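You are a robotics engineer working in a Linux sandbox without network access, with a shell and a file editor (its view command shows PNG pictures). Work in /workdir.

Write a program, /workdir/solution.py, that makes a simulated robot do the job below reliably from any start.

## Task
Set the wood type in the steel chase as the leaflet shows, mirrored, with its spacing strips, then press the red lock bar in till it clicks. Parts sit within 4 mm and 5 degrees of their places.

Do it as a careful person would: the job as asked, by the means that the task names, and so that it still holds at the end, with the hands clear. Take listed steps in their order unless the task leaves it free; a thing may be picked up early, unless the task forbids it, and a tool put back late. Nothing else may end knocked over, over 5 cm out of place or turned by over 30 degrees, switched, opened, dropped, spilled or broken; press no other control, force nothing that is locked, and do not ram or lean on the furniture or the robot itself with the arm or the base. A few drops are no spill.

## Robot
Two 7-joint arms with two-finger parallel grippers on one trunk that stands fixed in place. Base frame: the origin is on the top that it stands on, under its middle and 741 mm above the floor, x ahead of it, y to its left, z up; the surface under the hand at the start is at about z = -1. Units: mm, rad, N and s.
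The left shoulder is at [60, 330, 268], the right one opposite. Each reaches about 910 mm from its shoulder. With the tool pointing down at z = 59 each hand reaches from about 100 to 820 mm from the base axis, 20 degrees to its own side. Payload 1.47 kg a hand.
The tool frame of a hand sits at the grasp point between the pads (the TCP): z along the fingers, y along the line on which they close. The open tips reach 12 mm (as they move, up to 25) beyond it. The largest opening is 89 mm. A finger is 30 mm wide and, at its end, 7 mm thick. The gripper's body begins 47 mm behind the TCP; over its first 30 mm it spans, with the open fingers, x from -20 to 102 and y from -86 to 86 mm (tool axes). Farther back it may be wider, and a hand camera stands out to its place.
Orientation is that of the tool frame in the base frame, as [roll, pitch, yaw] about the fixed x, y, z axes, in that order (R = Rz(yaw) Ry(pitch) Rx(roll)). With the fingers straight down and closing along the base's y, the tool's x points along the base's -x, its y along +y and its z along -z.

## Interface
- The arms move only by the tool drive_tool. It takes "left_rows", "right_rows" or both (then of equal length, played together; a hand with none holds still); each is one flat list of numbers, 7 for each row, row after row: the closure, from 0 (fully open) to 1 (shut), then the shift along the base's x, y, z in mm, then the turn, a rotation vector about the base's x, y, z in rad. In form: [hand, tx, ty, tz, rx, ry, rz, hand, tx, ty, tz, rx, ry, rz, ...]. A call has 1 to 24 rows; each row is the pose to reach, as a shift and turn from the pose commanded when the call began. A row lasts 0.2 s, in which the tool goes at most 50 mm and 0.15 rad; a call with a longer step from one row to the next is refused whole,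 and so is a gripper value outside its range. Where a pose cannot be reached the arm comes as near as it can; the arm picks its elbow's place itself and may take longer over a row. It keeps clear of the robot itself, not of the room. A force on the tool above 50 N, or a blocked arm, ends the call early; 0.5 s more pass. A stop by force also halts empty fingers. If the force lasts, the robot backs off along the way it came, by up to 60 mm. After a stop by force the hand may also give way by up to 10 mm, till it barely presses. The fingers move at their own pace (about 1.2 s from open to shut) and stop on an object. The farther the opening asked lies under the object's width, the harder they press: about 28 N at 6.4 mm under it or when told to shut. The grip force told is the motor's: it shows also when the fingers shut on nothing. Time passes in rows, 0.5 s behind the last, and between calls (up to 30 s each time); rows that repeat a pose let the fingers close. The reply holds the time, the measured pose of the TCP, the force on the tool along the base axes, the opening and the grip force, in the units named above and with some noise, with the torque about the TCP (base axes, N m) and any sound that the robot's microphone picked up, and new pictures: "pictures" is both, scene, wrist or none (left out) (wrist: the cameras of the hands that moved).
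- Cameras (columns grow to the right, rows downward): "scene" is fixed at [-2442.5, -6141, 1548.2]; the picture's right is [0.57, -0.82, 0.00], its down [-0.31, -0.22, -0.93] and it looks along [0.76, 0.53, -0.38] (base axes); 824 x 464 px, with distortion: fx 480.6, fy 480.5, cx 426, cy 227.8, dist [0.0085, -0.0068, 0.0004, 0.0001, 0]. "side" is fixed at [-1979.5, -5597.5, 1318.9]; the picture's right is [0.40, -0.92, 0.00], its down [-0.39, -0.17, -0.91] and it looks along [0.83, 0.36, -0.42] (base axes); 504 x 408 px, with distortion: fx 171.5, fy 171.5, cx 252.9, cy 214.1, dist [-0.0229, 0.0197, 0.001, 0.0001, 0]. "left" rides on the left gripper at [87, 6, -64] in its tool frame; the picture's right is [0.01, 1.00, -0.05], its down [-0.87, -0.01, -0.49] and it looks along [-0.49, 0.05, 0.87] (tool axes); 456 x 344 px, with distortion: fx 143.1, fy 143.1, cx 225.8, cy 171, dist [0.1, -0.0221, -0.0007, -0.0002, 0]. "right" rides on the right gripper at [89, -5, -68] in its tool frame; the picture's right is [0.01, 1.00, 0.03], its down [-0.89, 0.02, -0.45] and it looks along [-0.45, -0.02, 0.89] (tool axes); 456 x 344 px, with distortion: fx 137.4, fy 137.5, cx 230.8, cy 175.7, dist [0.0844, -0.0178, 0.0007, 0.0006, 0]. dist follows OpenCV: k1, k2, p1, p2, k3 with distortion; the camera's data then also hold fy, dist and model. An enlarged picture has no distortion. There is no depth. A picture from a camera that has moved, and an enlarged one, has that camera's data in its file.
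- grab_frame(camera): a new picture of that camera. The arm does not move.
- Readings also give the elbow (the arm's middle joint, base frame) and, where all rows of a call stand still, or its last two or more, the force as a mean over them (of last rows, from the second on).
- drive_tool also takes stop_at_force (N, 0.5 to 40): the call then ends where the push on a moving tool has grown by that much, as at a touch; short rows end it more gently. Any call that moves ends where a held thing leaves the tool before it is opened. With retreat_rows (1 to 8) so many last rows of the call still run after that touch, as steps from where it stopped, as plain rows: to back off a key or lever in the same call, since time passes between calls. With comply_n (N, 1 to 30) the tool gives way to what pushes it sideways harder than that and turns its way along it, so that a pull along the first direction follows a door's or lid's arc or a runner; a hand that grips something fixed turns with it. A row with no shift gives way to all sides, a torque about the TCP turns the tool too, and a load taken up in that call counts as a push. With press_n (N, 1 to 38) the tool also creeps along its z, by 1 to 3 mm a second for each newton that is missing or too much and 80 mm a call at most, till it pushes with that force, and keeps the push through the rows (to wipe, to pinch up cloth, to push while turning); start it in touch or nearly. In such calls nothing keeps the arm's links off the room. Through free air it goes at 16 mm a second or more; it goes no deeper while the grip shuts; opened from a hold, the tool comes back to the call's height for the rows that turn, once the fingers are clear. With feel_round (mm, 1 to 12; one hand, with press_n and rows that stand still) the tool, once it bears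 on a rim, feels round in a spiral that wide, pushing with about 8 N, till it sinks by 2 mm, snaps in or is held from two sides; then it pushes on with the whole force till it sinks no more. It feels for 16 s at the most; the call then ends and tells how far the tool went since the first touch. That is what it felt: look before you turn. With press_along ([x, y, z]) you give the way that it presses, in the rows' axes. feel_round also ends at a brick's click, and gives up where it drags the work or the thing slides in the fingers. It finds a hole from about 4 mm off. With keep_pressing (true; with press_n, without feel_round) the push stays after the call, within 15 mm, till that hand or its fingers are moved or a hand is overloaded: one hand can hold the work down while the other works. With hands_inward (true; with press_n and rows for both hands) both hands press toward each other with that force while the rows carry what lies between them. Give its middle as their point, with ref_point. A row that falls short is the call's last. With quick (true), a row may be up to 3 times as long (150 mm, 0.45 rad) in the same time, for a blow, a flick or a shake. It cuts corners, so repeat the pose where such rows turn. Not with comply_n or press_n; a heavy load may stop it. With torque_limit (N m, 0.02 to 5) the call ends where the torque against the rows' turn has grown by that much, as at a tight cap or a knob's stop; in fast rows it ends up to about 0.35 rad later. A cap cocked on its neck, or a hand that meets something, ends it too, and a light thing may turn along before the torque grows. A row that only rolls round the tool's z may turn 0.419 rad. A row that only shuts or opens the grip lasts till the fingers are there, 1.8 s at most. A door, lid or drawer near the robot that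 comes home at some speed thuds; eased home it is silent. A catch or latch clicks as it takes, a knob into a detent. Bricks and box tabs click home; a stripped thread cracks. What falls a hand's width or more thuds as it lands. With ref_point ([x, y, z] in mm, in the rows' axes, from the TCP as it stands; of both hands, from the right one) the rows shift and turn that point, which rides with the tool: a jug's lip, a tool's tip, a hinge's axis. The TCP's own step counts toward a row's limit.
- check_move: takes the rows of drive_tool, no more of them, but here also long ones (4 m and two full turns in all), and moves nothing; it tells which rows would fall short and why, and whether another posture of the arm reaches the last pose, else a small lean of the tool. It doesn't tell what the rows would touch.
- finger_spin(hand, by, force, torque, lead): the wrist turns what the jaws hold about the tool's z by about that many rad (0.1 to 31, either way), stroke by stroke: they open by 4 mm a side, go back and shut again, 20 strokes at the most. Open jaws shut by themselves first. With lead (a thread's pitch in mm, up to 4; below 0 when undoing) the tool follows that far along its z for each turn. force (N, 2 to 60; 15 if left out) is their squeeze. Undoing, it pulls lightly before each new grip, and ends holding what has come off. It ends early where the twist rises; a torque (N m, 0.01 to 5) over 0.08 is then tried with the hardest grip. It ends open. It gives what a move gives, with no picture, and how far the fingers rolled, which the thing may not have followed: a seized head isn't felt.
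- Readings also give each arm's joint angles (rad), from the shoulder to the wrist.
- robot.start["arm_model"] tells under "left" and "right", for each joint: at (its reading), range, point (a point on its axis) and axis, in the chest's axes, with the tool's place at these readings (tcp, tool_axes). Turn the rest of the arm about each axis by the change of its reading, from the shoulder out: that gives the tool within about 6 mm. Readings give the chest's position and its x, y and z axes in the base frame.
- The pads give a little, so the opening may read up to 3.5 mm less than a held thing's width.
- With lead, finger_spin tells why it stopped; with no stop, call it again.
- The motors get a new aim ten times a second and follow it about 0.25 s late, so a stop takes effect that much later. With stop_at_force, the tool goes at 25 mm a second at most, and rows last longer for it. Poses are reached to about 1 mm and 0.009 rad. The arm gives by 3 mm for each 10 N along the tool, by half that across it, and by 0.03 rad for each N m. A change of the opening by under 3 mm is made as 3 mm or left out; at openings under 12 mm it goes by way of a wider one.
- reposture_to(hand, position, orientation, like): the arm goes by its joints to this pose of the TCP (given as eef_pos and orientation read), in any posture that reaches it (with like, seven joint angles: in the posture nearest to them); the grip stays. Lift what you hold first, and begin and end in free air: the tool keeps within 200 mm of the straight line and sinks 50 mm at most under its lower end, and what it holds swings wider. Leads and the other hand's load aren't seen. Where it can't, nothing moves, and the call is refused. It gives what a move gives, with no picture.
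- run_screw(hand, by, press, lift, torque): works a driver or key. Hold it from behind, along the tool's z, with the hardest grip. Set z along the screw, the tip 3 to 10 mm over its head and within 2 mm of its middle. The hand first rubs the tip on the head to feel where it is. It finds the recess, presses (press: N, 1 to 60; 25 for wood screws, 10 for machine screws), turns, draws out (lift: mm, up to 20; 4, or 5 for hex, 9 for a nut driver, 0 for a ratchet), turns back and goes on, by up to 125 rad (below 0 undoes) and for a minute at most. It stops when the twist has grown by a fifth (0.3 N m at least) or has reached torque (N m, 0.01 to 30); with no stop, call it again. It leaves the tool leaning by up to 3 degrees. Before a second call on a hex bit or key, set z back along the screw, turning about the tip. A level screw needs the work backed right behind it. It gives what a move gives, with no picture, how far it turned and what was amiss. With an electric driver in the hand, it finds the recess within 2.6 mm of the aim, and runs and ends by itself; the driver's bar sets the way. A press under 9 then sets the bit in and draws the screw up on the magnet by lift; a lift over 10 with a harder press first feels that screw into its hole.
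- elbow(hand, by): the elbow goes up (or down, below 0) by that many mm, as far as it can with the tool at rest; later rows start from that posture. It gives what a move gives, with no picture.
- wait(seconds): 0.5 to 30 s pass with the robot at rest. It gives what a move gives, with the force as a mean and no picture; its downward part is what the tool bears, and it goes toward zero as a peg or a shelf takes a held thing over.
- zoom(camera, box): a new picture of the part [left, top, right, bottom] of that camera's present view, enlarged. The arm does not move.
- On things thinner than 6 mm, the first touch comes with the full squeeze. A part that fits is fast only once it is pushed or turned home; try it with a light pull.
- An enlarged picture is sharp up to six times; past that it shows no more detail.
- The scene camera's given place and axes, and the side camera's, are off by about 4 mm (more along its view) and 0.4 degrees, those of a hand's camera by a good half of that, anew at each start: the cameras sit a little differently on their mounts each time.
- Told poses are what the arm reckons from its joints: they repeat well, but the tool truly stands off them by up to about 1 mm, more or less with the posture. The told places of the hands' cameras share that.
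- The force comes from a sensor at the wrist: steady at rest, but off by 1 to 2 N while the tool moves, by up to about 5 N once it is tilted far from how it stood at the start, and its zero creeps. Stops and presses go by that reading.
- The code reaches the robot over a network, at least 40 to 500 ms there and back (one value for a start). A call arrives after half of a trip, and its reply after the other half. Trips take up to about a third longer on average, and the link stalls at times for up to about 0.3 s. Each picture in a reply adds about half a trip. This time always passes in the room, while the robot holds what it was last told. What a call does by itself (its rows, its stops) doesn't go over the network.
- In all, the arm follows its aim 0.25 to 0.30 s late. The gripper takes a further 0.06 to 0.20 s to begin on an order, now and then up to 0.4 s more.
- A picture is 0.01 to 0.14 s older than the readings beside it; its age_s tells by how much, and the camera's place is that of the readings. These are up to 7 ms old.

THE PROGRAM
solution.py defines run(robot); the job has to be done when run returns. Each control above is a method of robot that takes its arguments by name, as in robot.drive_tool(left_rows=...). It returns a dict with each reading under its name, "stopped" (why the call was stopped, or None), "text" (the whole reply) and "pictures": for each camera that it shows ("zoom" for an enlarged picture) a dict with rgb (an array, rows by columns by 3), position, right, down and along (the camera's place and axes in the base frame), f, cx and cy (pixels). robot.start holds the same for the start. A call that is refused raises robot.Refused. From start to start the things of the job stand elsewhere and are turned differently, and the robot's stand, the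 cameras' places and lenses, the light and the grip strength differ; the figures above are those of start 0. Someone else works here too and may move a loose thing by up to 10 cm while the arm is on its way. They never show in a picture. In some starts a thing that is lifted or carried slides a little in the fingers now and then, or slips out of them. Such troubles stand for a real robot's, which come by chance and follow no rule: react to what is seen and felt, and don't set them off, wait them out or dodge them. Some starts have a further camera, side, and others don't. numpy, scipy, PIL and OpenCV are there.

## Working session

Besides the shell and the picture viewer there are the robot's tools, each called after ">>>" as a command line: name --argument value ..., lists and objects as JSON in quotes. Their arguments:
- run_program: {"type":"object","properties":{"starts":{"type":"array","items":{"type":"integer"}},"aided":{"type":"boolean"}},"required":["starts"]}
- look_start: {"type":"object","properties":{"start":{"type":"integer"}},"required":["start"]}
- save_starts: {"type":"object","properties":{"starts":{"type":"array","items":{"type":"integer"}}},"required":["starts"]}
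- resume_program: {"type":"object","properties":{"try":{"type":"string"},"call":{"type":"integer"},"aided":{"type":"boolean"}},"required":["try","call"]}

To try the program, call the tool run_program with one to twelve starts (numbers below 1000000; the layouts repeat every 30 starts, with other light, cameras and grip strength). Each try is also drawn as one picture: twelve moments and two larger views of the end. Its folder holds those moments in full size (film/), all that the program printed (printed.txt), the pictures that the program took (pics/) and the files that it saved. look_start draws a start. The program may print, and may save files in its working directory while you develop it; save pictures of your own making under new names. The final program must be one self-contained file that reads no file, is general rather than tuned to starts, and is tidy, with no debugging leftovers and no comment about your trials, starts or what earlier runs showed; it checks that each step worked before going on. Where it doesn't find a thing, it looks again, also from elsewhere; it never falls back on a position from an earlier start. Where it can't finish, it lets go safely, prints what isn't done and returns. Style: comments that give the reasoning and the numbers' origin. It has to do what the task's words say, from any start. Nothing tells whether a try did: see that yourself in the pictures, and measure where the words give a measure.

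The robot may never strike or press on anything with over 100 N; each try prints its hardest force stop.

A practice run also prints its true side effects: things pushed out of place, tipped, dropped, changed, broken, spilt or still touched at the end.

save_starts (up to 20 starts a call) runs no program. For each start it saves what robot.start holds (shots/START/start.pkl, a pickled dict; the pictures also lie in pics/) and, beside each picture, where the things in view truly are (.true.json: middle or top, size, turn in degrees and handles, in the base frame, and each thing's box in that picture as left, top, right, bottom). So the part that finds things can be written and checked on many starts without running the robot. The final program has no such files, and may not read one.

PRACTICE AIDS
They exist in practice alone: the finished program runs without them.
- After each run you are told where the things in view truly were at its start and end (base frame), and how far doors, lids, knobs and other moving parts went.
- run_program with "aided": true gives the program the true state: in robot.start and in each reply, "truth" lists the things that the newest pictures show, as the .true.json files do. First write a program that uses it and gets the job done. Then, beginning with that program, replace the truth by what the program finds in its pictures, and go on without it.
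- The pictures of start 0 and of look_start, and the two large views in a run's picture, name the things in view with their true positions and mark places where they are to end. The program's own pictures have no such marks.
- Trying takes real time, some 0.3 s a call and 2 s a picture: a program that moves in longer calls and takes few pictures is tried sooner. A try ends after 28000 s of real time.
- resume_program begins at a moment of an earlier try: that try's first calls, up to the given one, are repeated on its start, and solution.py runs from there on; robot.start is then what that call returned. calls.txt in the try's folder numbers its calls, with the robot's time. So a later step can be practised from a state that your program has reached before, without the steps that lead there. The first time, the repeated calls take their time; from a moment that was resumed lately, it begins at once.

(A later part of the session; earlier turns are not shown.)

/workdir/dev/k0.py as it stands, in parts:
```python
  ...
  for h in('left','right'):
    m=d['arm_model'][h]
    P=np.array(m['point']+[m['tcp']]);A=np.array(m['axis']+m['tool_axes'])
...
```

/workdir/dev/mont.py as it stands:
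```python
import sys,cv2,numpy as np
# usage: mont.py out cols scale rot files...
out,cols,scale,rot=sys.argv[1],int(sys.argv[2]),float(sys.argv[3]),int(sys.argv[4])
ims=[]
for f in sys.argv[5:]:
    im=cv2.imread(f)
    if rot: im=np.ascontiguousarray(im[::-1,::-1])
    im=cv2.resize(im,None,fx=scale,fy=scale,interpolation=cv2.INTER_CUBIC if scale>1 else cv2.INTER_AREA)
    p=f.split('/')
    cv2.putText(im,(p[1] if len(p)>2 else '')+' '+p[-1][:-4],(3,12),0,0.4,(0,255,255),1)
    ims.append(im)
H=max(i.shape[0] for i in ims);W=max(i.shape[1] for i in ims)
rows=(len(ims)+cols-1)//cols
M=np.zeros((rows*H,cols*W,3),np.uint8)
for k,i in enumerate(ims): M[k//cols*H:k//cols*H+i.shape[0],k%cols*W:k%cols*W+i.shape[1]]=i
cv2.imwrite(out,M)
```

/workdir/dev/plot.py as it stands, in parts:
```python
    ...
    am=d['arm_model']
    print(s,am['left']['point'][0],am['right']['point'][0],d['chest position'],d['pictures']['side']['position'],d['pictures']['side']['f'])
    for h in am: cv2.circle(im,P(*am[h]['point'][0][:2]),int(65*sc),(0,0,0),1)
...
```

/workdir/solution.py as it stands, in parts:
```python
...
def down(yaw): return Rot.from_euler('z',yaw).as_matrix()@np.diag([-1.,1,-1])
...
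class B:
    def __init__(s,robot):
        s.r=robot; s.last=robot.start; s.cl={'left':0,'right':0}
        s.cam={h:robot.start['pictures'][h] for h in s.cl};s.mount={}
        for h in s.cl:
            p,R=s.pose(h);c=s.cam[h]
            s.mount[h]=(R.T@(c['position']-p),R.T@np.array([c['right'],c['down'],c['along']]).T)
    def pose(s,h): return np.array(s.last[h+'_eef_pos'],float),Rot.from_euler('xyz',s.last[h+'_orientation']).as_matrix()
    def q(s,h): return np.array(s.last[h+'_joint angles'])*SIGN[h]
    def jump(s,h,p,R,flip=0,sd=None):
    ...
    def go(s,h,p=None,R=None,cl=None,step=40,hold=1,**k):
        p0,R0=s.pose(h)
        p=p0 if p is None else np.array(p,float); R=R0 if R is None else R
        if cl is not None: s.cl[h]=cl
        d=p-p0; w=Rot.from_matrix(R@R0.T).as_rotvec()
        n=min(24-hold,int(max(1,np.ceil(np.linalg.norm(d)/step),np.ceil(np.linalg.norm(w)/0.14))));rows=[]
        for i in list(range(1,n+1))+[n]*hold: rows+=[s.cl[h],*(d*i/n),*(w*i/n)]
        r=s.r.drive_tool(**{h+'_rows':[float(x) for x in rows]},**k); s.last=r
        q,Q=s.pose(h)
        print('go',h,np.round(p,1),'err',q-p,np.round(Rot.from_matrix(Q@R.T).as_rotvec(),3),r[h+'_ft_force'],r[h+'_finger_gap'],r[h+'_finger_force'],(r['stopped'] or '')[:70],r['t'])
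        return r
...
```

View /workdir/view/a.png

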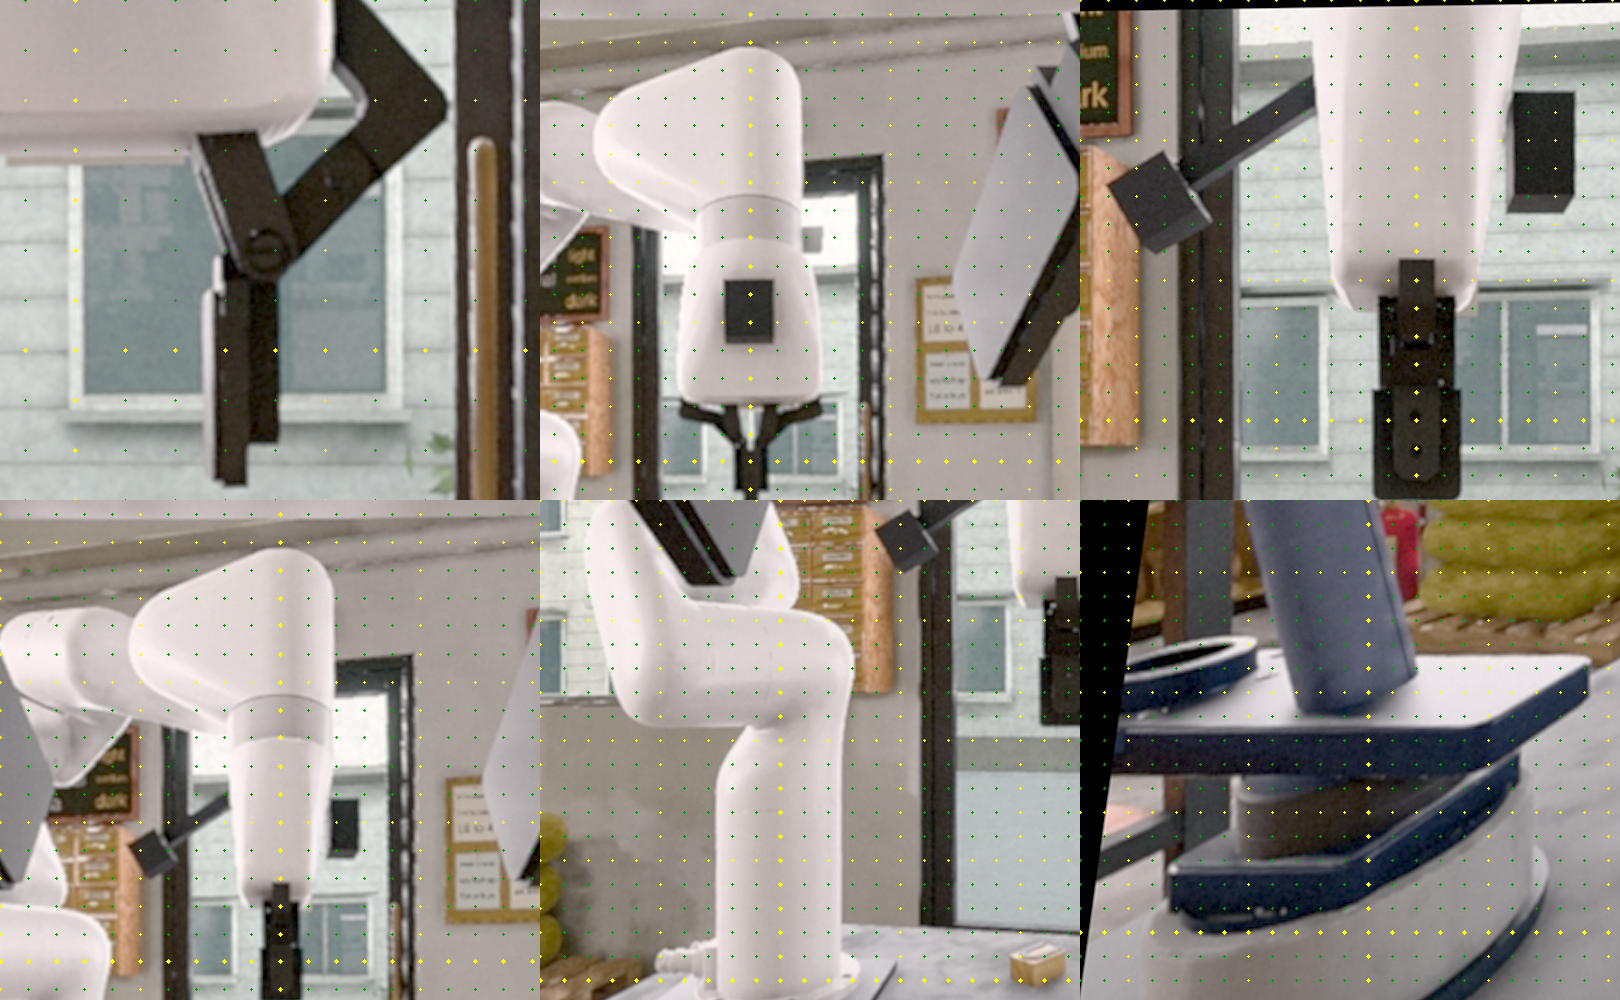

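```bash
mkdir -p /workdir/src && cd /workdir
cat > src/10_geometry.py <<'E'
import itertools

import cv2
import numpy as np
from scipy.optimize import least_squares
from scipy.spatial.transform import Rotation


class Trouble(Exception):
    """A step did not work; the caller looks again and tries anew."""


# --------------------------------------------------------------------------------------
# Poses are 4 x 4 matrices; lengths are in mm, angles in rad.
# --------------------------------------------------------------------------------------

def pose(x=0.0, y=0.0, z=0.0, rx=0.0, ry=0.0, rz=0.0):
    """The pose with this origin and this rotation vector."""
    matrix = np.eye(4)
    matrix[:3, :3] = cv2.Rodrigues(np.array([rx, ry, rz], float))[0]
    matrix[:3, 3] = x, y, z
    return matrix


def apply(matrix, points):
    return np.asarray(points, float) @ matrix[:3, :3].T + matrix[:3, 3]


def rotvec(matrix):
    return Rotation.from_matrix(matrix[..., :3, :3]).as_rotvec()


def yaw_of(matrix):
    return np.arctan2(matrix[1, 0], matrix[0, 0])


def lean_of(matrix):
    """The angle between a pose's z axis and the vertical, up or down."""
    return np.arccos(min(1.0, abs(matrix[2, 2])))


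def apart(a, b):
    """The level distance between two poses."""
    return np.hypot(*(a[:2, 3] - b[:2, 3]))


def wrap(angle):
    return (angle + np.pi) % (2 * np.pi) - np.pi


inv = np.linalg.inv
norm = np.linalg.norm
DOWN = pose(rx=np.pi)  # the tool with its fingers down and its camera toward +x


def box(frame, low, high):
    """A solid between two corners given in frame, as (pose of its middle, half sizes)."""
    low, high = np.array(low, float), np.array(high, float)
    return frame @ pose(*(low + high) / 2), np.abs(high - low) / 2


def box_distance(points, solid):
    """The distance of points from a box; below zero inside it."""
    over = np.abs(apply(inv(solid[0]), points)) - solid[1]
    return norm(np.maximum(over, 0), axis=-1) + np.minimum(over.max(-1), 0)


def hidden(eye, points, solids):
    """Which points have one of the boxes between them and the eye."""
    result = np.zeros(len(points), bool)
    for frame, half in solids:
        start = apply(inv(frame), eye)
        ray = apply(inv(frame), points) - start + 1e-9
        a, b = (-half - start) / ray, (half - start) / ray
        enter, leave = np.minimum(a, b).max(1), np.maximum(a, b).min(1)
        result |= (enter < leave) & (leave > 0) & (enter < 1 - 1.0 / norm(ray, axis=1))
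    return result

E
cat > src/40_arm.py <<'E'

# --------------------------------------------------------------------------------------
# The arms
# --------------------------------------------------------------------------------------

# From robot.start["arm_model"] with all readings turned back to zero: the joints turn
# about z, y, z, y, z, y, z, and these are the steps from each joint to the next.
LINKS = np.array([[0, 0, 0], [0, 0, 0], [52.5, 0, 293], [-77.5, 0, 342.5], [0, 0, 0],
                  [-76, 0, 97], [0, 0, 149.8]])
JOINT_MARGIN = np.array([0.3, 0.3, 0.3, 0.04, 0.3, 0.3, 0.13])  # at a limit the elbow drops
FULL_GAP = 89.0
PAD_HALF = 15.0


def tip_reach(gap):
    """How far the fingertips stand beyond the TCP: they swing on 55 mm links, from
    12 mm when open to 25 mm."""
    return np.sqrt(55.0 ** 2 - (gap / 2 - 9.0) ** 2) - 30.0


def hand_boxes(tool, gap):
    """Pads, finger backs, knuckles and body (measured with the other hand's camera)."""
    tip, y = tip_reach(gap), gap / 2
    solids = [box(tool, (-27, -52, -160), (27, 52, -42))]
    for s in (-1, 1):
        solids += [box(tool, (-16, s * (y - 0.5), tip - 42), (16, s * (y + 7), tip + 1)),
                   box(tool, (-10, s * y, tip - 42), (10, s * (y + 13), tip - 6)),
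                   box(tool, (-15, s * (y - 8), -50), (15, s * (y + 25), tip - 38)),
                   box(tool, (-9, s * y, -70), (9, s * (y + 48), tip - 50))]
    return solids


def hand_balls(gap):
    """The hand as balls (x, y, z, radius) in the tool frame, for keeping it clear."""
    tip, y = tip_reach(gap), gap / 2
    balls = [(91, 0, -87, 24), (55, 0, -115, 15), (-42, 0, -96, 22), (-42, 0, -117, 22),
             (0, 0, -165, 40), (0, 0, -210, 40), (0, 0, -255, 42)]
    for s in (-1, 1):
        balls += [(0, s * 25, -72, 32), (0, s * 14, -120, 38), (0, s * (y + 34), tip - 74, 15),
                  (0, s * (y + 20), tip - 58, 12), (0, s * (y + 7), tip - 44, 12)]
        balls += [(x, s * (y + 3), tip - z, 3.2) for x in (-12, -4, 4, 12) for z in (3.2, 18, 34)]
        balls += [(x, s * (y + 9), tip - z, 3.2) for x in (-6, 6) for z in (10, 22)]
    return np.array(balls, float)


class Arm:
    """One arm: its readings, kinematics, camera and plain moves."""

    def __init__(self, robot, name):
        self.robot, self.name = robot, name
        start = robot.start
        model = start["arm_model"][name]
        self.shoulder = np.add(model["point"][0], start["chest position"])
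        self.side = np.sign(self.shoulder[1])
        self.sense = np.ones(7)  # one arm counts its z joints the other way round
        self.sense[::2] = np.sign(model["axis"][0][2])
        self.low = np.array(model["range"])[:, 0] + JOINT_MARGIN
        self.high = np.array(model["range"])[:, 1] - JOINT_MARGIN
        self.read(start)
        self.aim = self.tool  # the commanded pose, from which drive_tool's rows count
        self.closure = 0.0
        self.lens = start["pictures"][name]
        self.mount = inv(self.tool) @ camera_pose(self.lens)
        self.mount_error = np.eye(4)
        self.table = 0.0  # the table's height as this arm reckons it
        self.held = None  # the part in the fingers
        self.hold = None  # its pose in the tool frame

    def read(self, reply):
        self.tool = pose(*reply[self.name + "_eef_pos"])
        self.tool[:3, :3] = Rotation.from_euler("xyz", reply[self.name + "_orientation"]).as_matrix()
        self.joints = np.array(reply[self.name + "_joint angles"]) * self.sense
        self.gap = reply[self.name + "_finger_gap"]
        self.squeeze = reply[self.name + "_finger_force"]
        self.force = np.array(reply[self.name + "_ft_force"])
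        return reply

    # Kinematics, for many postures at once.

    def chain(self, joints):
        """The tool poses, and the origins and axes of the seven links."""
        turn, origin = np.eye(3), np.tile(self.shoulder, (len(joints), 1))
        origins, turns = [], []
        for i, link in enumerate(LINKS):
            turn = turn @ Rotation.from_rotvec(joints[:, [i]] * np.eye(3)[2 - i % 2]).as_matrix()
            origins.append(origin)
            turns.append(turn)
            origin = origin + turn @ link
        tools = np.tile(np.eye(4), (len(joints), 1, 1))
        tools[:, :3, :3], tools[:, :3, 3] = turn * [-1, -1, 1], origin
        return tools, origins, turns

    def solve(self, tools):
        """Elbow-up postures for tool poses, and which of the poses they reach."""
        tools = np.array(tools).reshape(-1, 4, 4)
        wrist = tools[:, :3, 3] - tools[:, :3, 2] * LINKS[5:, 2].sum() - self.shoulder
        joints = np.tile([0, 0.1, 0, 2.2, 0, 0.85, 0], (len(tools), 1))
        joints[:, 0] = np.arctan2(wrist[:, 1], wrist[:, 0])
        joints[:, 6] = wrap(joints[:, 0] - np.arctan2(tools[:, 1, 0], tools[:, 0, 0]))
        free = np.array([1, 1, 0, 1, 1, 1, 1])  # the third joint at zero keeps the elbow up
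        for _ in range(16):
            now, origins, turns = self.chain(joints)
            miss = np.hstack([(tools - now)[:, :3, 3] / 300, rotvec(tools @ inv(now))])
            if np.abs(miss).max() < 1e-4:
                break
            axes = [turns[i][:, :, 2 - i % 2] for i in range(7)]
            jacobian = free * np.stack([np.hstack([np.cross(a, now[:, :3, 3] - o) / 300, a])
                                        for a, o in zip(axes, origins)], 2)
            across = jacobian.transpose(0, 2, 1)
            step = (across @ np.linalg.solve(jacobian @ across + 1e-5 * np.eye(6), miss[..., None]))[..., 0]
            joints += step / np.maximum(1, np.abs(step).max(1, keepdims=True) / 0.4)
        joints[:, 6] = wrap(joints[:, 6])
        # The elbow is straight at 0.4 rad and the wrist at 0: stay clear of both.
        good = (np.abs(miss).max(1) < 1e-3) & (joints[:, 3] > 0.7) & (joints[:, 5] > 0.2)
        return joints, good & (joints > self.low).all(1) & (joints < self.high).all(1)

    def balls(self, joints, gap):
        """The arm and hand in these postures as ball centres and radii; the first five
        are the shoulder and upper arm."""
        tools, origins, turns = self.chain(joints)
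        links = [(0, 0, 0, 0, 55), (0, 0, -80, 0, 52), (1, 0, -80, 70, 48), (1, 0, -40, 140, 55),
                 (2, 10, 0, 210, 55), (3, 0, 0, 0, 85), (3, -50, 0, 90, 80), (3, -77, 0, 180, 50),
                 (3, -77, 0, 260, 60), (4, 0, 0, 0, 65)]
        hand = hand_balls(gap)
        centres = np.stack([origins[i] + turns[i] @ at for i, *at, _ in links], 1)
        in_hand = hand[:, :3] @ tools[:, :3, :3].transpose(0, 2, 1) + tools[:, None, :3, 3]
        return np.hstack([centres, in_hand]), np.r_[[link[-1] for link in links], hand[:, 3]]

    def polar(self, tool):
        """A pose as (bearing, radius, height, spin, lean about two axes) round the shoulder.
        Straight lines in these numbers go round the arm's own foot and never take the
        last joint through its stop."""
        x, y = tool[:2, 3] - self.shoulder[:2]
        bearing = np.arctan2(y, x)
        local = pose(rz=-bearing) @ tool
        axis = np.cross([0, 0, -1], local[:3, 2])
        lean = axis / (norm(axis) + 1e-12) * lean_of(local)
        spin = yaw_of(pose(0, 0, 0, *-lean) @ local)
        last_joint = self.solve(tool)[0][0, 6]
        spin = wrap(spin + last_joint) - last_joint
        return np.array([bearing, np.hypot(x, y), tool[2, 3], spin, lean[0], lean[1]])

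    def from_polar(self, bearing, radius, height, spin=0.0, lean_x=0.0, lean_y=0.0):
        return (pose(*self.shoulder[:2], rz=bearing) @ pose(radius, 0, height, lean_x, lean_y)
                @ pose(rz=spin) @ DOWN)

    def sweep(self, corners):
        """Poses at most 20 mm and 0.12 rad apart along straight lines between polar poses."""
        tools = []
        for a, b in zip(corners, corners[1:]):
            d = b - a
            length = norm([d[0] * max(a[1], b[1]), d[1], d[2]])
            count = int(max(length / 20, norm([d[0] + d[3], d[4], d[5]]) / 0.12)) + 1
            tools += [self.from_polar(*(a + d * (i + 1) / count)) for i in range(count)]
        return np.array(tools)

    # Moves.

    def drive(self, *goals, step=25.0, **options):
        """Go through poses in straight lines, step mm to a row. Returns the last reply;
        after a stop the remaining rows are left out."""
        tools, last = [], self.aim
        for goal in goals:
            shift, turn = goal[:3, 3] - last[:3, 3], rotvec(goal @ inv(last))
            count = int(max(norm(shift) / step, norm(turn) / min(0.14, step / 80))) + 1
            for share in np.arange(1, count + 1) / count:
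                tools.append(pose(0, 0, 0, *turn * share) @ last)
                tools[-1][:3, 3] = last[:3, 3] + shift * share
            last = goal
        while tools:
            rows = []
            for tool in tools[:24]:
                turn = rotvec(tool @ inv(self.aim))
                if norm(turn) > 2.9:  # a rotation vector flips over at half a turn
                    break
                rows.append([self.closure, *(tool[:3, 3] - self.aim[:3, 3]), *turn])
            reply = self.read(self.robot.drive_tool(
                **{self.name + "_rows": np.ravel(rows).tolist()}, **options))
            self.aim, tools = tools[len(rows) - 1], tools[len(rows):]
            miss = inv(self.aim) @ self.tool
            if reply["stopped"] or "press_n" in options:
                self.aim = self.tool
                break
            if norm(miss[:3, 3]) > 8 or norm(rotvec(miss)) > 0.05:
                self.aim = self.tool
                raise Trouble(f"the {self.name} arm fell short of a pose")
        return reply

    def reposture(self, tool):
        """Go by the joints to a pose, in the elbow-up posture."""
        joints = self.solve(tool)[0][0]
        try:
            reply = self.read(self.robot.reposture_to(
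                hand=self.name, position=tool[:3, 3].tolist(), like=(joints * self.sense).tolist(),
                orientation=Rotation.from_matrix(tool[:3, :3]).as_euler("xyz").tolist()))
        except self.robot.Refused:
            return False
        self.aim = self.tool if reply["stopped"] else tool
        return not reply["stopped"]

    def set_gap(self, gap):
        closure = float(np.clip(1 - gap / FULL_GAP, 0, 1))
        if abs(closure - self.closure) > 0.01:
            self.closure = closure
            self.drive(self.aim, self.aim)

    def zoom(self, low, high):
        """An enlarged picture of the view between two corners, given as x / z and y / z in
        the camera's axes."""
        lens = self.lens
        height, width = lens["rgb"].shape[:2]
        corners = np.clip([low, high], -1.7, 1.7)
        square = np.minimum((corners ** 2).sum(1, keepdims=True), 3)
        corners = corners * (1 + lens["dist"][0] * square + lens["dist"][1] * square ** 2)
        corners = corners * lens["f"] + [lens["cx"], lens["cy"]]
        size = np.array([width, height])
        half = np.clip((corners[1] - corners[0]) / 2, size / 12, size / 2)  # sharp up to six times
        middle = np.clip(corners.mean(0), half, size - half)
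        reply = self.robot.zoom(camera=self.name, box=np.r_[middle - half, middle + half].tolist())
        return Picture(reply["pictures"]["zoom"], self)

    def look_at(self, points):
        """An enlarged picture that holds these points."""
        seen = apply(inv(self.tool @ self.mount), points)
        seen = seen[:, :2] / np.maximum(seen[:, 2:], 10)
        return self.zoom(seen.min(0), seen.max(0))

E
cat > dev/collect.py <<'E'
import pickle, json, time
np.set_printoptions(suppress=True,precision=3,linewidth=200)
def camera_pose(data):
    m=np.eye(4); m[:3,:3]=Rotation.from_matrix(np.array([data['right'],data['down'],data['along']]).T).as_matrix(); m[:3,3]=data['position']; return m
LOG=[];TAG=['']
TRUTH={}
class Picture:
    def __init__(s,data,arm):
        d=dict(data); d['rgb']=cv2.imencode('.png',data['rgb'])[1]
        LOG.append(dict(tag=TAG[0],data=d,arm=arm.name,tool=arm.tool,gap=arm.gap,joints=arm.joints))
class Spy:
    def __init__(s,r): s.r=r; s.start=r.start; s.Refused=r.Refused; s.note(r.start)
    def note(s,rep):
        for t in rep.get('truth') or []: TRUTH[(t['name'],tuple(t['centre']))]=t
    def __getattr__(s,n):
        def f(**k):
            rep=getattr(s.r,n)(**k); s.note(rep); return rep
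        return f
def go(arm,tool):
    path=arm.sweep([arm.polar(arm.aim),arm.polar(tool)])
    arm.drive(*path[::-1][::2][::-1],step=48)
    q=arm.solve(tool)[0][0]
    print(arm.name,'drift',arm.joints-q,'err',(arm.tool-tool)[:3,3],rotvec(arm.tool@inv(tool)))
    if np.abs(arm.joints-q).max()>0.25: print(arm.reposture(tool))
def run(robot):
    robot=Spy(robot)
    arms=[Arm(robot,'left'),Arm(robot,'right')]
    try:
        for a in arms:
            t=a.aim.copy(); t[2,3]=345; a.drive(t,step=45)
        for a in sorted(arms,key=lambda a:-a.side*a.tool[1,3]):
            c=a.polar(a.aim); print(c,a.joints)
            c[3]=wrap(c[3]+a.joints[6])-a.joints[6]
            d=c.copy(); d[3]=np.clip(c[3],-2,2); a.drive(*a.sweep([c,d])); print(a.reposture(a.aim))
            go(a,a.from_polar(a.side*np.pi/2,400,345,np.sign(d[3])*np.pi/2))
        for a in arms:
            TAG[0]='survey'
            spin=a.polar(a.aim)[3]
            for b in np.linspace(1.75,-1.75,7)*a.side+np.sign(spin)*0.2:
                print(a.reposture(a.from_polar(b,330,345,spin)))
                a.zoom((-1.1,-.62),(0.05,.24)); a.zoom((-.05,-.62),(1.1,.24))
            ch=[t for t in TRUTH.values() if t['name']=='steel chase']
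            if ch:
                TAG[0]='chase'
                c=a.polar(pose(*ch[0]['centre'][:2],150)@DOWN); c[1]=np.clip(c[1],260,620)
                c[3]=spin; go(a,a.from_polar(c[0],min(c[1],330),345,spin))
                for s in (np.array([1,0,-1])*np.sign(spin)*2.1):
                    c[3]=s; go(a,a.from_polar(*c))
                    a.zoom((-.8,-.7),(.8,.5))
                go(a,a.from_polar(c[0],300,345,0))
            if CLOSE:
                for t in list(TRUTH.values()):
                    p=np.array(t['centre'])
                    if p[1]*a.side<0 or t['size'][2]>30 or t['name'] in('proof pad','steel chase'): continue
                    c=a.polar(pose(*p[:2],110)@DOWN)
                    if c[1]<160: continue
                    TAG[0]='top '+json.dumps(t)
                    spin=2.6 if c[1]<330 else 0
                    T=a.from_polar(c[0],c[1],100,spin)@pose(*-a.mount[:2,3])
                    go(a,T)
                    r=max(t['size'])/2+8
                    a.look_at(p+[[r,r,10],[-r,r,10],[r,-r,10],[-r,-r,10]])
                    if t['name'] in('lock bar','star block','wood letter k','green spacing strip'):
                        TAG[0]='side '+json.dumps(t)
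                        for s in (-1.5,0,1.5):
                            go(a,a.from_polar(c[0],max(c[1],225),70,s)); r=28
                            a.look_at(p+[[r,r,10],[-r,r,10],[r,-r,10],[-r,-r,10]])
                go(a,a.from_polar(c[0],300,345,0))
            go(a,a.from_polar(a.side*np.pi/2,400,345,0))
    finally:
        pickle.dump(dict(log=LOG,truth=list(TRUTH.values())),open('data.pkl','wb'))
E
(cat src/10_geometry.py src/40_arm.py dev/collect.py; echo "CLOSE=True") > solution.py; python3 -c "import solution"
```

```text
(no output)
```

>>> run_program --starts '[9,18]' --aided true

```text
start 9: the program ran to its end; ended at 262 s after 157 calls; force stops 0; side effects: none; picture: runs/008_start9/film.png
truly, at the start (base frame, mm): steel chase middle [297.0, 137.0, 5.0], turned -94.0 degrees; green spacing strip middle [332.0, 576.0, 3.0], turned 84.0 degrees; brown spacing strip middle [419.0, 376.0, 3.0], turned 31.0 degrees; brown spacing strip middle [330.0, -376.0, 3.0], turned -167.0 degrees; wood letter u middle [267.0, 318.0, 8.0], turned 16.0 degrees; wood letter r middle [175.0, 5.0, 8.0], turned 21.0 degrees; wood letter y middle [443.0, 78.0, 8.0], turned 72.0 degrees; wood letter w middle [399.0, 479.0, 8.0], turned -13.0 degrees; wood letter e middle [174.0, 473.0, 8.0], turned -35.0 degrees; wood letter e middle [507.0, 567.0, 8.0], turned 60.0 degrees; wood letter k middle [326.0, 395.0, 8.0], turned -174.0 degrees; star block middle [433.0, -192.0, 8.0], turned -22.0 degrees; lock bar middle [279.0, -216.0, 7.0], turned -7.0 degrees; wood letter t middle [365.0, -117.0, 8.0], turned -112.0 degrees; leaflet middle [647.0, 83.0, 129.0], turned -94.0 degrees; wood letter a middle [273.0, -27.0, 8.0], turned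 -98.0 degrees
truly, at the end (base frame, mm): steel chase middle [297.0, 137.0, 5.0], turned -94.0 degrees; green spacing strip middle [332.0, 576.0, 3.0], turned 84.0 degrees; brown spacing strip middle [419.0, 376.0, 3.0], turned 31.0 degrees; brown spacing strip middle [330.0, -376.0, 3.0], turned -167.0 degrees; wood letter u middle [267.0, 318.0, 8.0], turned 16.0 degrees; wood letter r middle [175.0, 5.0, 8.0], turned 21.0 degrees; wood letter r middle [192.0, -84.0, 8.0], turned -30.0 degrees; wood letter y middle [443.0, 78.0, 8.0], turned 72.0 degrees; wood letter w middle [399.0, 479.0, 8.0], turned -13.0 degrees; wood letter e middle [174.0, 473.0, 8.0], turned -35.0 degrees; wood letter e middle [507.0, 567.0, 8.0], turned 60.0 degrees; wood letter k middle [326.0, 395.0, 8.0], turned -174.0 degrees; star block middle [433.0, -192.0, 8.0], turned -22.0 degrees; lock bar middle [279.0, -216.0, 7.0], turned -7.0 degrees
left drift [ 0.247 -0.014 -0.29  -0.    -0.194  0.002  0.137] err [-0.1  0.5 -0.4] [ 0.001 -0.006  0.002]
True
left drift [-0.055 -0.003  0.037  0.002  0.024 -0.003 -0.023] err [0.14  0.016 0.   ] [-0.    -0.005 -0.004]
left drift [-1.128 -0.211  0.88  -0.017  0.365  0.075 -0.332] err [-0.2  0.2 -0.1] [ 0.     0.002 -0.002]
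True
True
True
True
True
True
True
False
right drift [ 0.11  -0.002 -0.086  0.001 -0.04  -0.001  0.044] err [ 0.909 -0.299 -0.6  ] [ 0.001  0.002 -0.003]
right drift [ 0.11  -0.    -0.12   0.001  0.038  0.001 -0.029] err [ 0.4 -0.6  1. ] [-0.001 -0.    -0.   ]
right drift [ 0.376  0.021 -0.405 -0.002  0.134  0.008 -0.093] err [ 0.  -0.1  0.5] [-0.003 -0.001 -0.001]
True
right drift [ 0.166  0.002 -0.178  0.005  0.058 -0.004 -0.039] err [ 0.1 -0.2  0.1] [ 0.004 -0.002 -0.001]
right drift [ 0.349 -0.03  -0.246  0.    -0.14   0.012  0.154] err [ 0.081 -0.545  0.2  ] [0.006 0.003 0.004]
True
right drift [ 1.273 -0.346 -1.297 -0.039 -0.661  0.155  0.495] err [-0.564 -0.631  0.1  ] [ 0.003  0.    -0.001]
True
right drift [-0.568 -0.065  0.613 -0.008  0.349  0.037 -0.26 ] err [-0.741 -0.4   -0.7  ] [-0.004  0.001  0.001]
True
right drift [-0.158  0.003  0.157 -0.001 -0.014 -0.001  0.015] err [-0.1  0.4  0.1] [ 0.    -0.    -0.003]
right drift [-0.208  0.004  0.206 -0.001 -0.017  0.001  0.014] err [-0.3  0.  -0.3] [-0.     0.002 -0.002]
right drift [-0.259  0.004  0.257 -0.001 -0.026  0.001  0.016] err [-0.4  0.4 -0.3] [-0.002  0.001  0.004]
True
right drift [-0.164 -0.005  0.169 -0.     0.065  0.001 -0.047] err [-0.119 -0.212  0.2  ] [-0.     0.    -0.002]
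right drift [-0.734 -0.201  0.922 -0.044  0.78   0.182 -0.538] err [-0.4  0.1  0. ] [ 0.    -0.004 -0.002]
True
right drift [ 0.242 -0.016 -0.311 -0.004 -0.251  0.016  0.169] err [-0.5  0.1 -0.1] [-0.001  0.001  0.001]
True
right drift [ 0.247 -0.012 -0.316 -0.007 -0.257  0.014  0.174] err [ 0.   0.4 -0.3] [-0.001 -0.001  0.002]
True
right drift [-0.295 -0.016  0.333 -0.006  0.222  0.015 -0.161] err [-0.134  0.524 -0.2  ] [-0.004  0.002 -0.001]
True
right drift [-0.122 -0.006  0.141  0.001  0.096 -0.001 -0.064] err [-0.73  0.5  -0.3 ] [ 0.002 -0.001 -0.003]
right drift [ 0.219  0.003 -0.222 -0.002 -0.044  0.004  0.032] err [-0.386  0.547 -0.8  ] [-0.003  0.002  0.003]
right drift [-0.295 -0.019  0.202 -0.002  0.122  0.011 -0.138] err [-0.056  0.104  0.2  ] [0.004 0.004 0.   ]
True
right drift [ 1.365 -0.377 -0.986 -0.032 -0.52   0.157  0.48 ] err [ 0.6  0.1 -0.4] [ 0.002 -0.004 -0.001]
True

start 18: the program ran to its end; ended at 240 s after 149 calls; force stops 0; side effects: none; picture: runs/008_start18/film.png
truly, at the start (base frame, mm): steel chase middle [352.0, 122.0, -1.0], turned -92.0 degrees; green spacing strip middle [430.0, 321.0, -3.0], turned -32.0 degrees; brown spacing strip middle [255.0, 382.0, -3.0], turned -102.0 degrees; brown spacing strip middle [478.0, -103.0, -3.0], turned 64.0 degrees; wood letter c middle [355.0, 331.0, 3.0], turned 49.0 degrees; wood letter u middle [313.0, 567.0, 3.0], turned 147.0 degrees; wood letter r middle [444.0, -238.0, 3.0], turned 173.0 degrees; wood letter r middle [380.0, 572.0, 3.0], turned -35.0 degrees; wood letter y middle [441.0, 466.0, 3.0], turned 11.0 degrees; wood letter w middle [503.0, 107.0, 3.0], turned 40.0 degrees; wood letter e middle [153.0, 201.0, 3.0], turned -130.0 degrees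; wood letter k middle [285.0, -138.0, 3.0], turned 99.0 degrees; star block middle [202.0, -20.0, 3.0], turned 140.0 degrees; lock bar middle [306.0, -346.0, 2.0], turned 70.0 degrees; wood letter t middle [384.0, -175.0, 3.0], turned -77.0 degrees; wood letter a middle [278.0, -42.0, 3.0], turned -78.0 degrees
truly, at the end (base frame, mm): steel chase middle [352.0, 122.0, -1.0], turned -92.0 degrees; green spacing strip middle [430.0, 321.0, -3.0], turned -32.0 degrees; brown spacing strip middle [255.0, 382.0, -3.0], turned -102.0 degrees; brown spacing strip middle [478.0, -103.0, -3.0], turned 64.0 degrees; wood letter c middle [355.0, 331.0, 3.0], turned 49.0 degrees; wood letter u middle [313.0, 567.0, 3.0], turned 147.0 degrees; wood letter r middle [444.0, -238.0, 3.0], turned 173.0 degrees; wood letter r middle [380.0, 572.0, 3.0], turned -35.0 degrees; wood letter y middle [441.0, 466.0, 3.0], turned 11.0 degrees; wood letter w middle [503.0, 107.0, 3.0], turned 40.0 degrees; wood letter e middle [153.0, 201.0, 3.0], turned -130.0 degrees; wood letter e middle [192.0, -312.0, 3.0], turned -11.0 degrees; wood letter k middle [285.0, -138.0, 3.0], turned 99.0 degrees; star block middle [202.0, -20.0, 3.0], turned 140.0 degrees; lock bar middle [306.0, -346.0, 2.0], turned 70.0 degrees
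  0.184  0.3  ] [-0.     0.003  0.002]
right drift [ 0.153  0.006 -0.168 -0.003  0.065  0.006 -0.047] err [-0.4  0.  -0.3] [-0.001  0.003  0.001]
right drift [ 0.425  0.03  -0.468  0.002  0.183  0.006 -0.124] err [-0.3  0.1 -0.2] [ 0.003 -0.003 -0.002]
True
right drift [ 0.183  0.006 -0.201 -0.     0.079  0.001 -0.053] err [-0.1  0.4 -0.3] [ 0.001  0.002 -0.002]
right drift [ 0.366 -0.031 -0.25   0.002 -0.148  0.012  0.175] err [-1.094  0.277 -0.3  ] [ 0.004 -0.002 -0.002]
True
right drift [ 0.233 -0.002 -0.232 -0.001 -0.023  0.004  0.021] err [-0.607 -0.259 -0.2  ] [-0.005  0.001 -0.001]
right drift [ 0.338 -0.021 -0.363 -0.003 -0.18   0.009  0.128] err [0.23  0.135 0.2  ] [ 0.006 -0.001  0.004]
True
right drift [ 0.125 -0.004 -0.127  0.004 -0.019 -0.003  0.015] err [-0.608 -0.31  -0.2  ] [ 0.002 -0.002 -0.002]
right drift [-0.385 -0.022  0.433 -0.003  0.22   0.012 -0.154] err [-0.4 -0.2 -0.4] [-0.003 -0.001  0.   ]
True
right drift [ 0.198 -0.008 -0.22   0.004 -0.117 -0.002  0.084] err [-0.5 -0.  -0.4] [ 0.001 -0.003  0.002]
right drift [ 0.401 -0.024 -0.447 -0.004 -0.239  0.015  0.174] err [-0.4 -0.  -0.2] [-0.001 -0.002  0.   ]
True
right drift [-0.327 -0.032  0.387 -0.006  0.305  0.026 -0.219] err [-0.489 -0.192 -0.4  ] [ 0.001 -0.001 -0.003]
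True
right drift [-0.34  -0.008  0.351  0.002  0.087 -0.003 -0.065] err [ 0.   0.5 -0.1] [0.004 0.001 0.001]
True
right drift [ 0.039 -0.003 -0.042  0.004 -0.009 -0.004  0.005] err [ 0.  -0.2  0. ] [ 0.004 -0.001  0.   ]
right drift [ 0.126 -0.003 -0.129  0.002 -0.028 -0.001  0.022] err [-0.5  0.   0. ] [0.002 0.001 0.   ]
right drift [ 0.849 -0.131 -0.89  -0.023 -0.456  0.072  0.346] err [0.598 0.365 0.5  ] [ 0.     0.003 -0.001]
True
right drift [-0.602 -0.116  0.757 -0.033  0.623  0.112 -0.43 ] err [-0.2 -0.5 -0.1] [-0.     0.002 -0.004]
True
right drift [ 0.24  -0.017 -0.309 -0.005 -0.253  0.014  0.169] err [ 0.4 -0.5  0.1] [-0.003 -0.002  0.002]
True
right drift [ 0.253 -0.02  -0.328 -0.005 -0.264  0.018  0.177] err [-0.2 -0.3  0. ] [ 0.002 -0.001  0.001]
True
right drift [-0.376 -0.042  0.431 -0.005  0.302  0.026 -0.219] err [-0.163  0.067  0.3  ] [-0.002 -0.005  0.001]
True
right drift [-0.162 -0.006  0.192 -0.003  0.12   0.006 -0.081] err [-0.526  0.204 -0.4  ] [-0.006 -0.004 -0.001]
right drift [ 0.143 -0.    -0.101 -0.005 -0.056  0.005  0.068] err [ 0.613 -0.553  0.3  ] [ 0.001  0.004 -0.006]
right drift [ 1.124 -0.213 -0.88  -0.016 -0.36   0.073  0.33 ] err [-0.1  0.  -0.1] [-0.    -0.004 -0.   ]
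True
```

```bash
cd /workdir && ls runs/008_start9 && cat > dev/data.py <<'E'
import pickle,cv2,numpy as np,json
def load(run):
    d=pickle.load(open(f'/workdir/runs/{run}/data.pkl','rb'))
    for e in d['log']: e['data']['rgb']=cv2.imdecode(e['data']['rgb'],1)
    return d
def mont(ims,cols,out='/workdir/view/a.png',scale=1,labels=None):
    ims=[cv2.resize(np.ascontiguousarray(i),None,fx=scale,fy=scale,interpolation=cv2.INTER_AREA if scale<1 else cv2.INTER_CUBIC) for i in ims]
    H=max(i.shape[0] for i in ims);W=max(i.shape[1] for i in ims)
    M=np.zeros(((len(ims)+cols-1)//cols*H,cols*W,3),np.uint8)
    for k,i in enumerate(ims):
        if i.ndim==2: i=np.dstack([i]*3)
        i=np.ascontiguousarray(i)
        if labels: cv2.putText(i,str(labels[k]),(3,12),0,0.4,(255,255,0),1)
        M[k//cols*H:k//cols*H+i.shape[0],k%cols*W:k%cols*W+i.shape[1]]=i
    cv2.imwrite(out,M[...,::-1])
E
cd dev && python3 -c "
from data import *
d=load('008_start9')['log']
mont([e['data']['rgb'] for e in d if e['tag']=='survey'],6,scale=.55)
mont([e['data']['rgb'] for e in d if e['tag'][:3] in('top','sid')],6,'/workdir/view/b.png',scale=.6)
"
```

```text
calls.txt
data.pkl
film
film.png
pics
printed.txt
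solution.py
```

View /workdir/view/a.png

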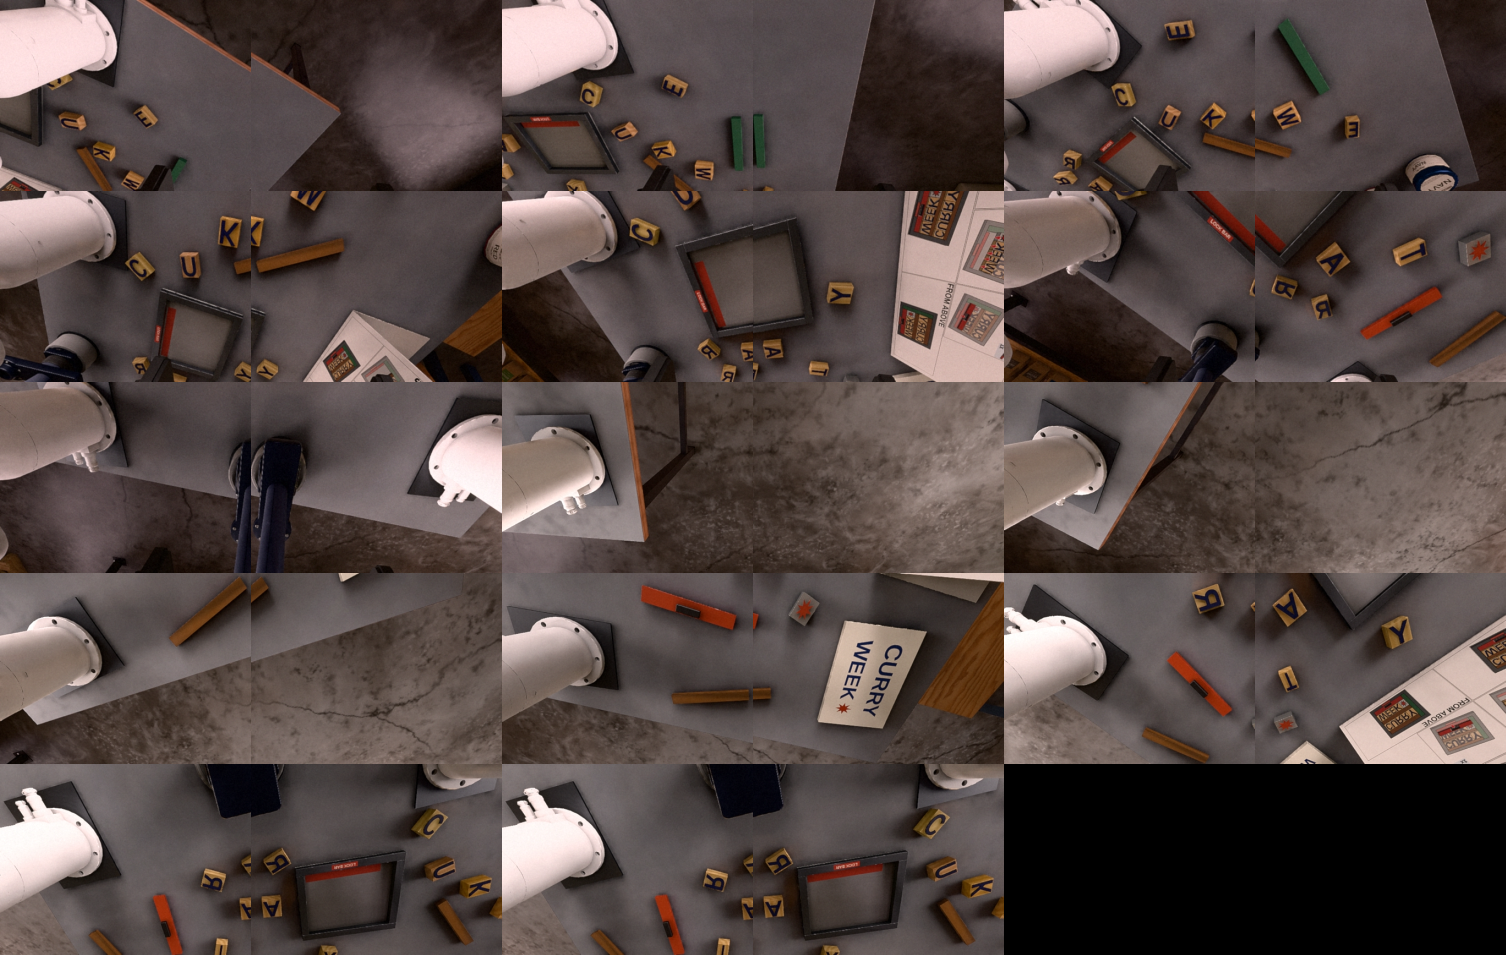

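View /workdir/view/b.png

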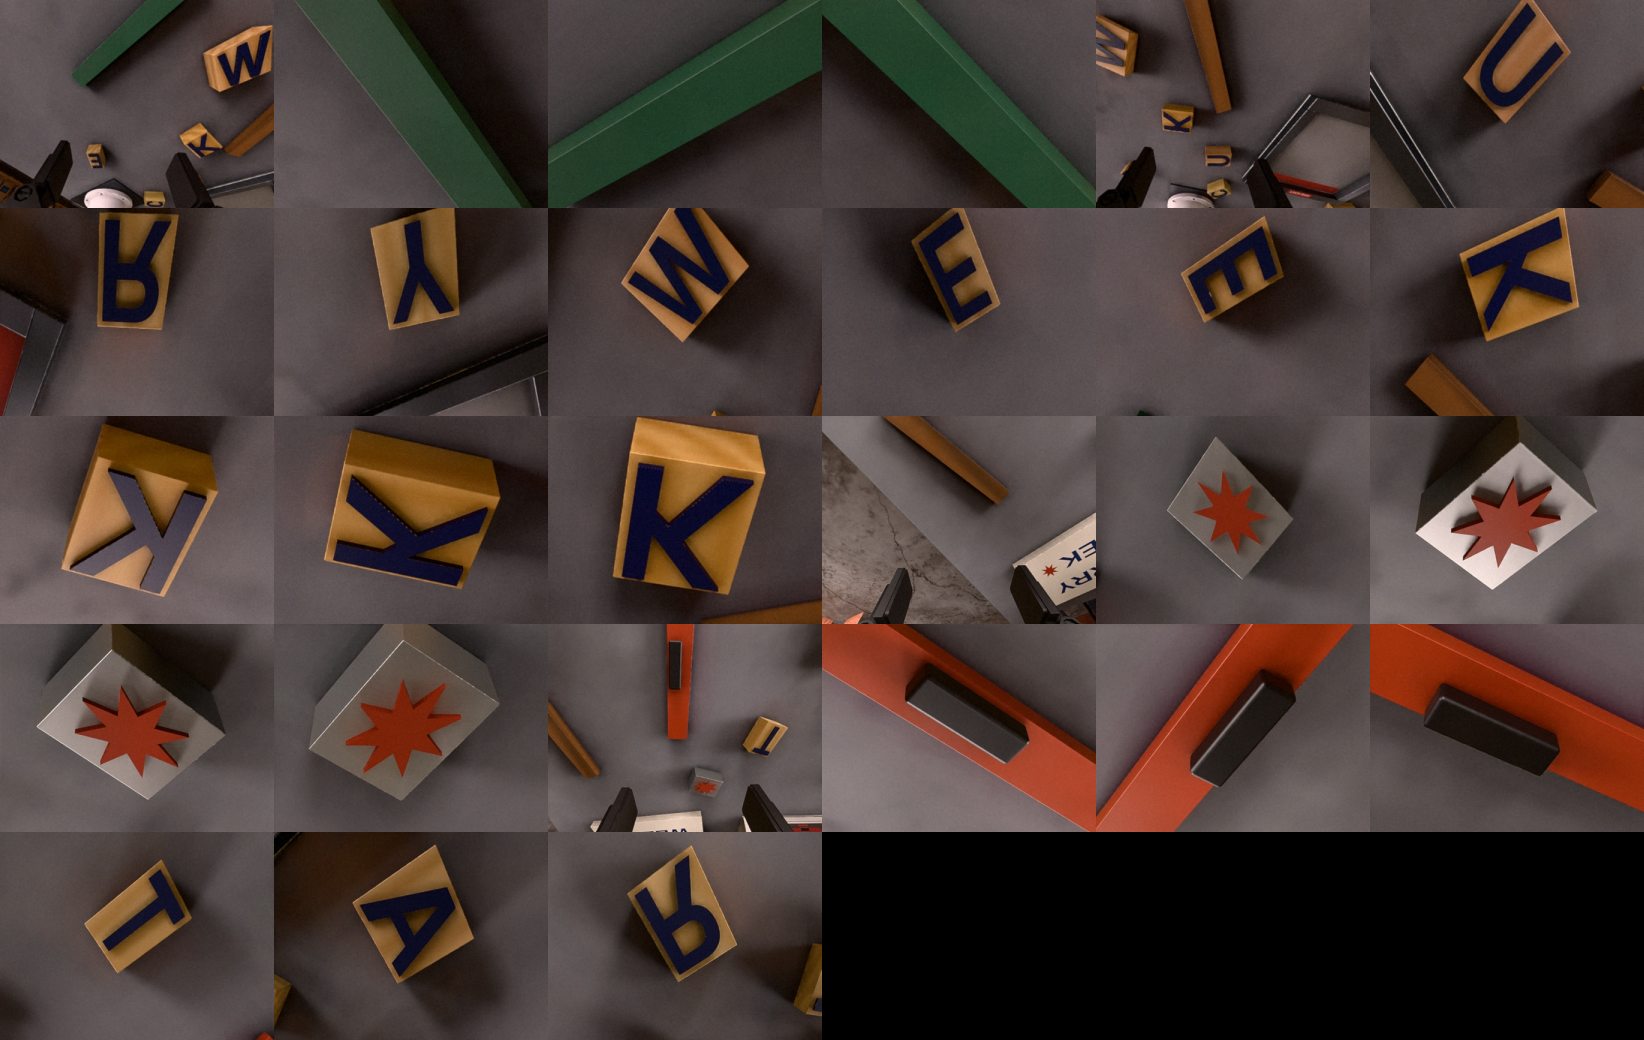

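```bash
cd /workdir && python3 - <<'E'
s=open('dev/collect.py').read()
i=s.index('def go(')
s=s[:i]+'''def go(arm,tool):
    a,b=arm.polar(arm.aim),arm.polar(tool)
    n=int(max(abs(a[0]-b[0])/1.1,abs(a[1]-b[1])/200))+1
    for i in range(n):
        if not arm.reposture(arm.from_polar(*(a+(b-a)*(i+1)/n))): print('refused',arm.name,a,b)
def run(robot):
    robot=Spy(robot)
    arms=[Arm(robot,'left'),Arm(robot,'right')]
    try:
        for a in arms:
            t=a.aim.copy(); t[2,3]=345; a.drive(t,step=45)
        for a in sorted(arms,key=lambda a:-a.side*a.tool[1,3]):
            go(a,a.from_polar(a.side*1.9,400,345,a.side*np.pi/2))
        for a in arms:
            TAG[0]='survey'
            spin=a.side*np.pi/2
            for b in np.linspace(1.9,-1.1,7)*a.side:
                go(a,a.from_polar(b,380,345,spin))
                a.zoom((-1.05,-.62),(0.05,.24)); a.zoom((-.05,-.62),(1.05,.24))
            ch=[t for t in TRUTH.values() if t['name']=='steel chase']
            if ch:
                TAG[0]='chase'
                c=a.polar(pose(*ch[0]['centre'][:2],110)@DOWN); c[1]=np.clip(c[1],260,620)
                c[3]=spin; go(a,a.from_polar(c[0],min(c[1],380),345,spin))
                for s in (np.array([1,0,-1])*np.sign(spin)*2.1):
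                    c[3]=s; go(a,a.from_polar(*c))
                    a.zoom((-.85,-.8),(.85,.45))
                go(a,a.from_polar(c[0],300,345,0))
            go(a,a.from_polar(a.side*1.9,400,345,spin))
    finally:
        pickle.dump(dict(log=LOG,truth=list(TRUTH.values())),open('data.pkl','wb'))
'''
open('dev/collect2.py','w').write(s)
E
cat src/10_geometry.py src/40_arm.py dev/collect2.py > solution.py; python3 -c "import solution"
```

```text
(no output)
```

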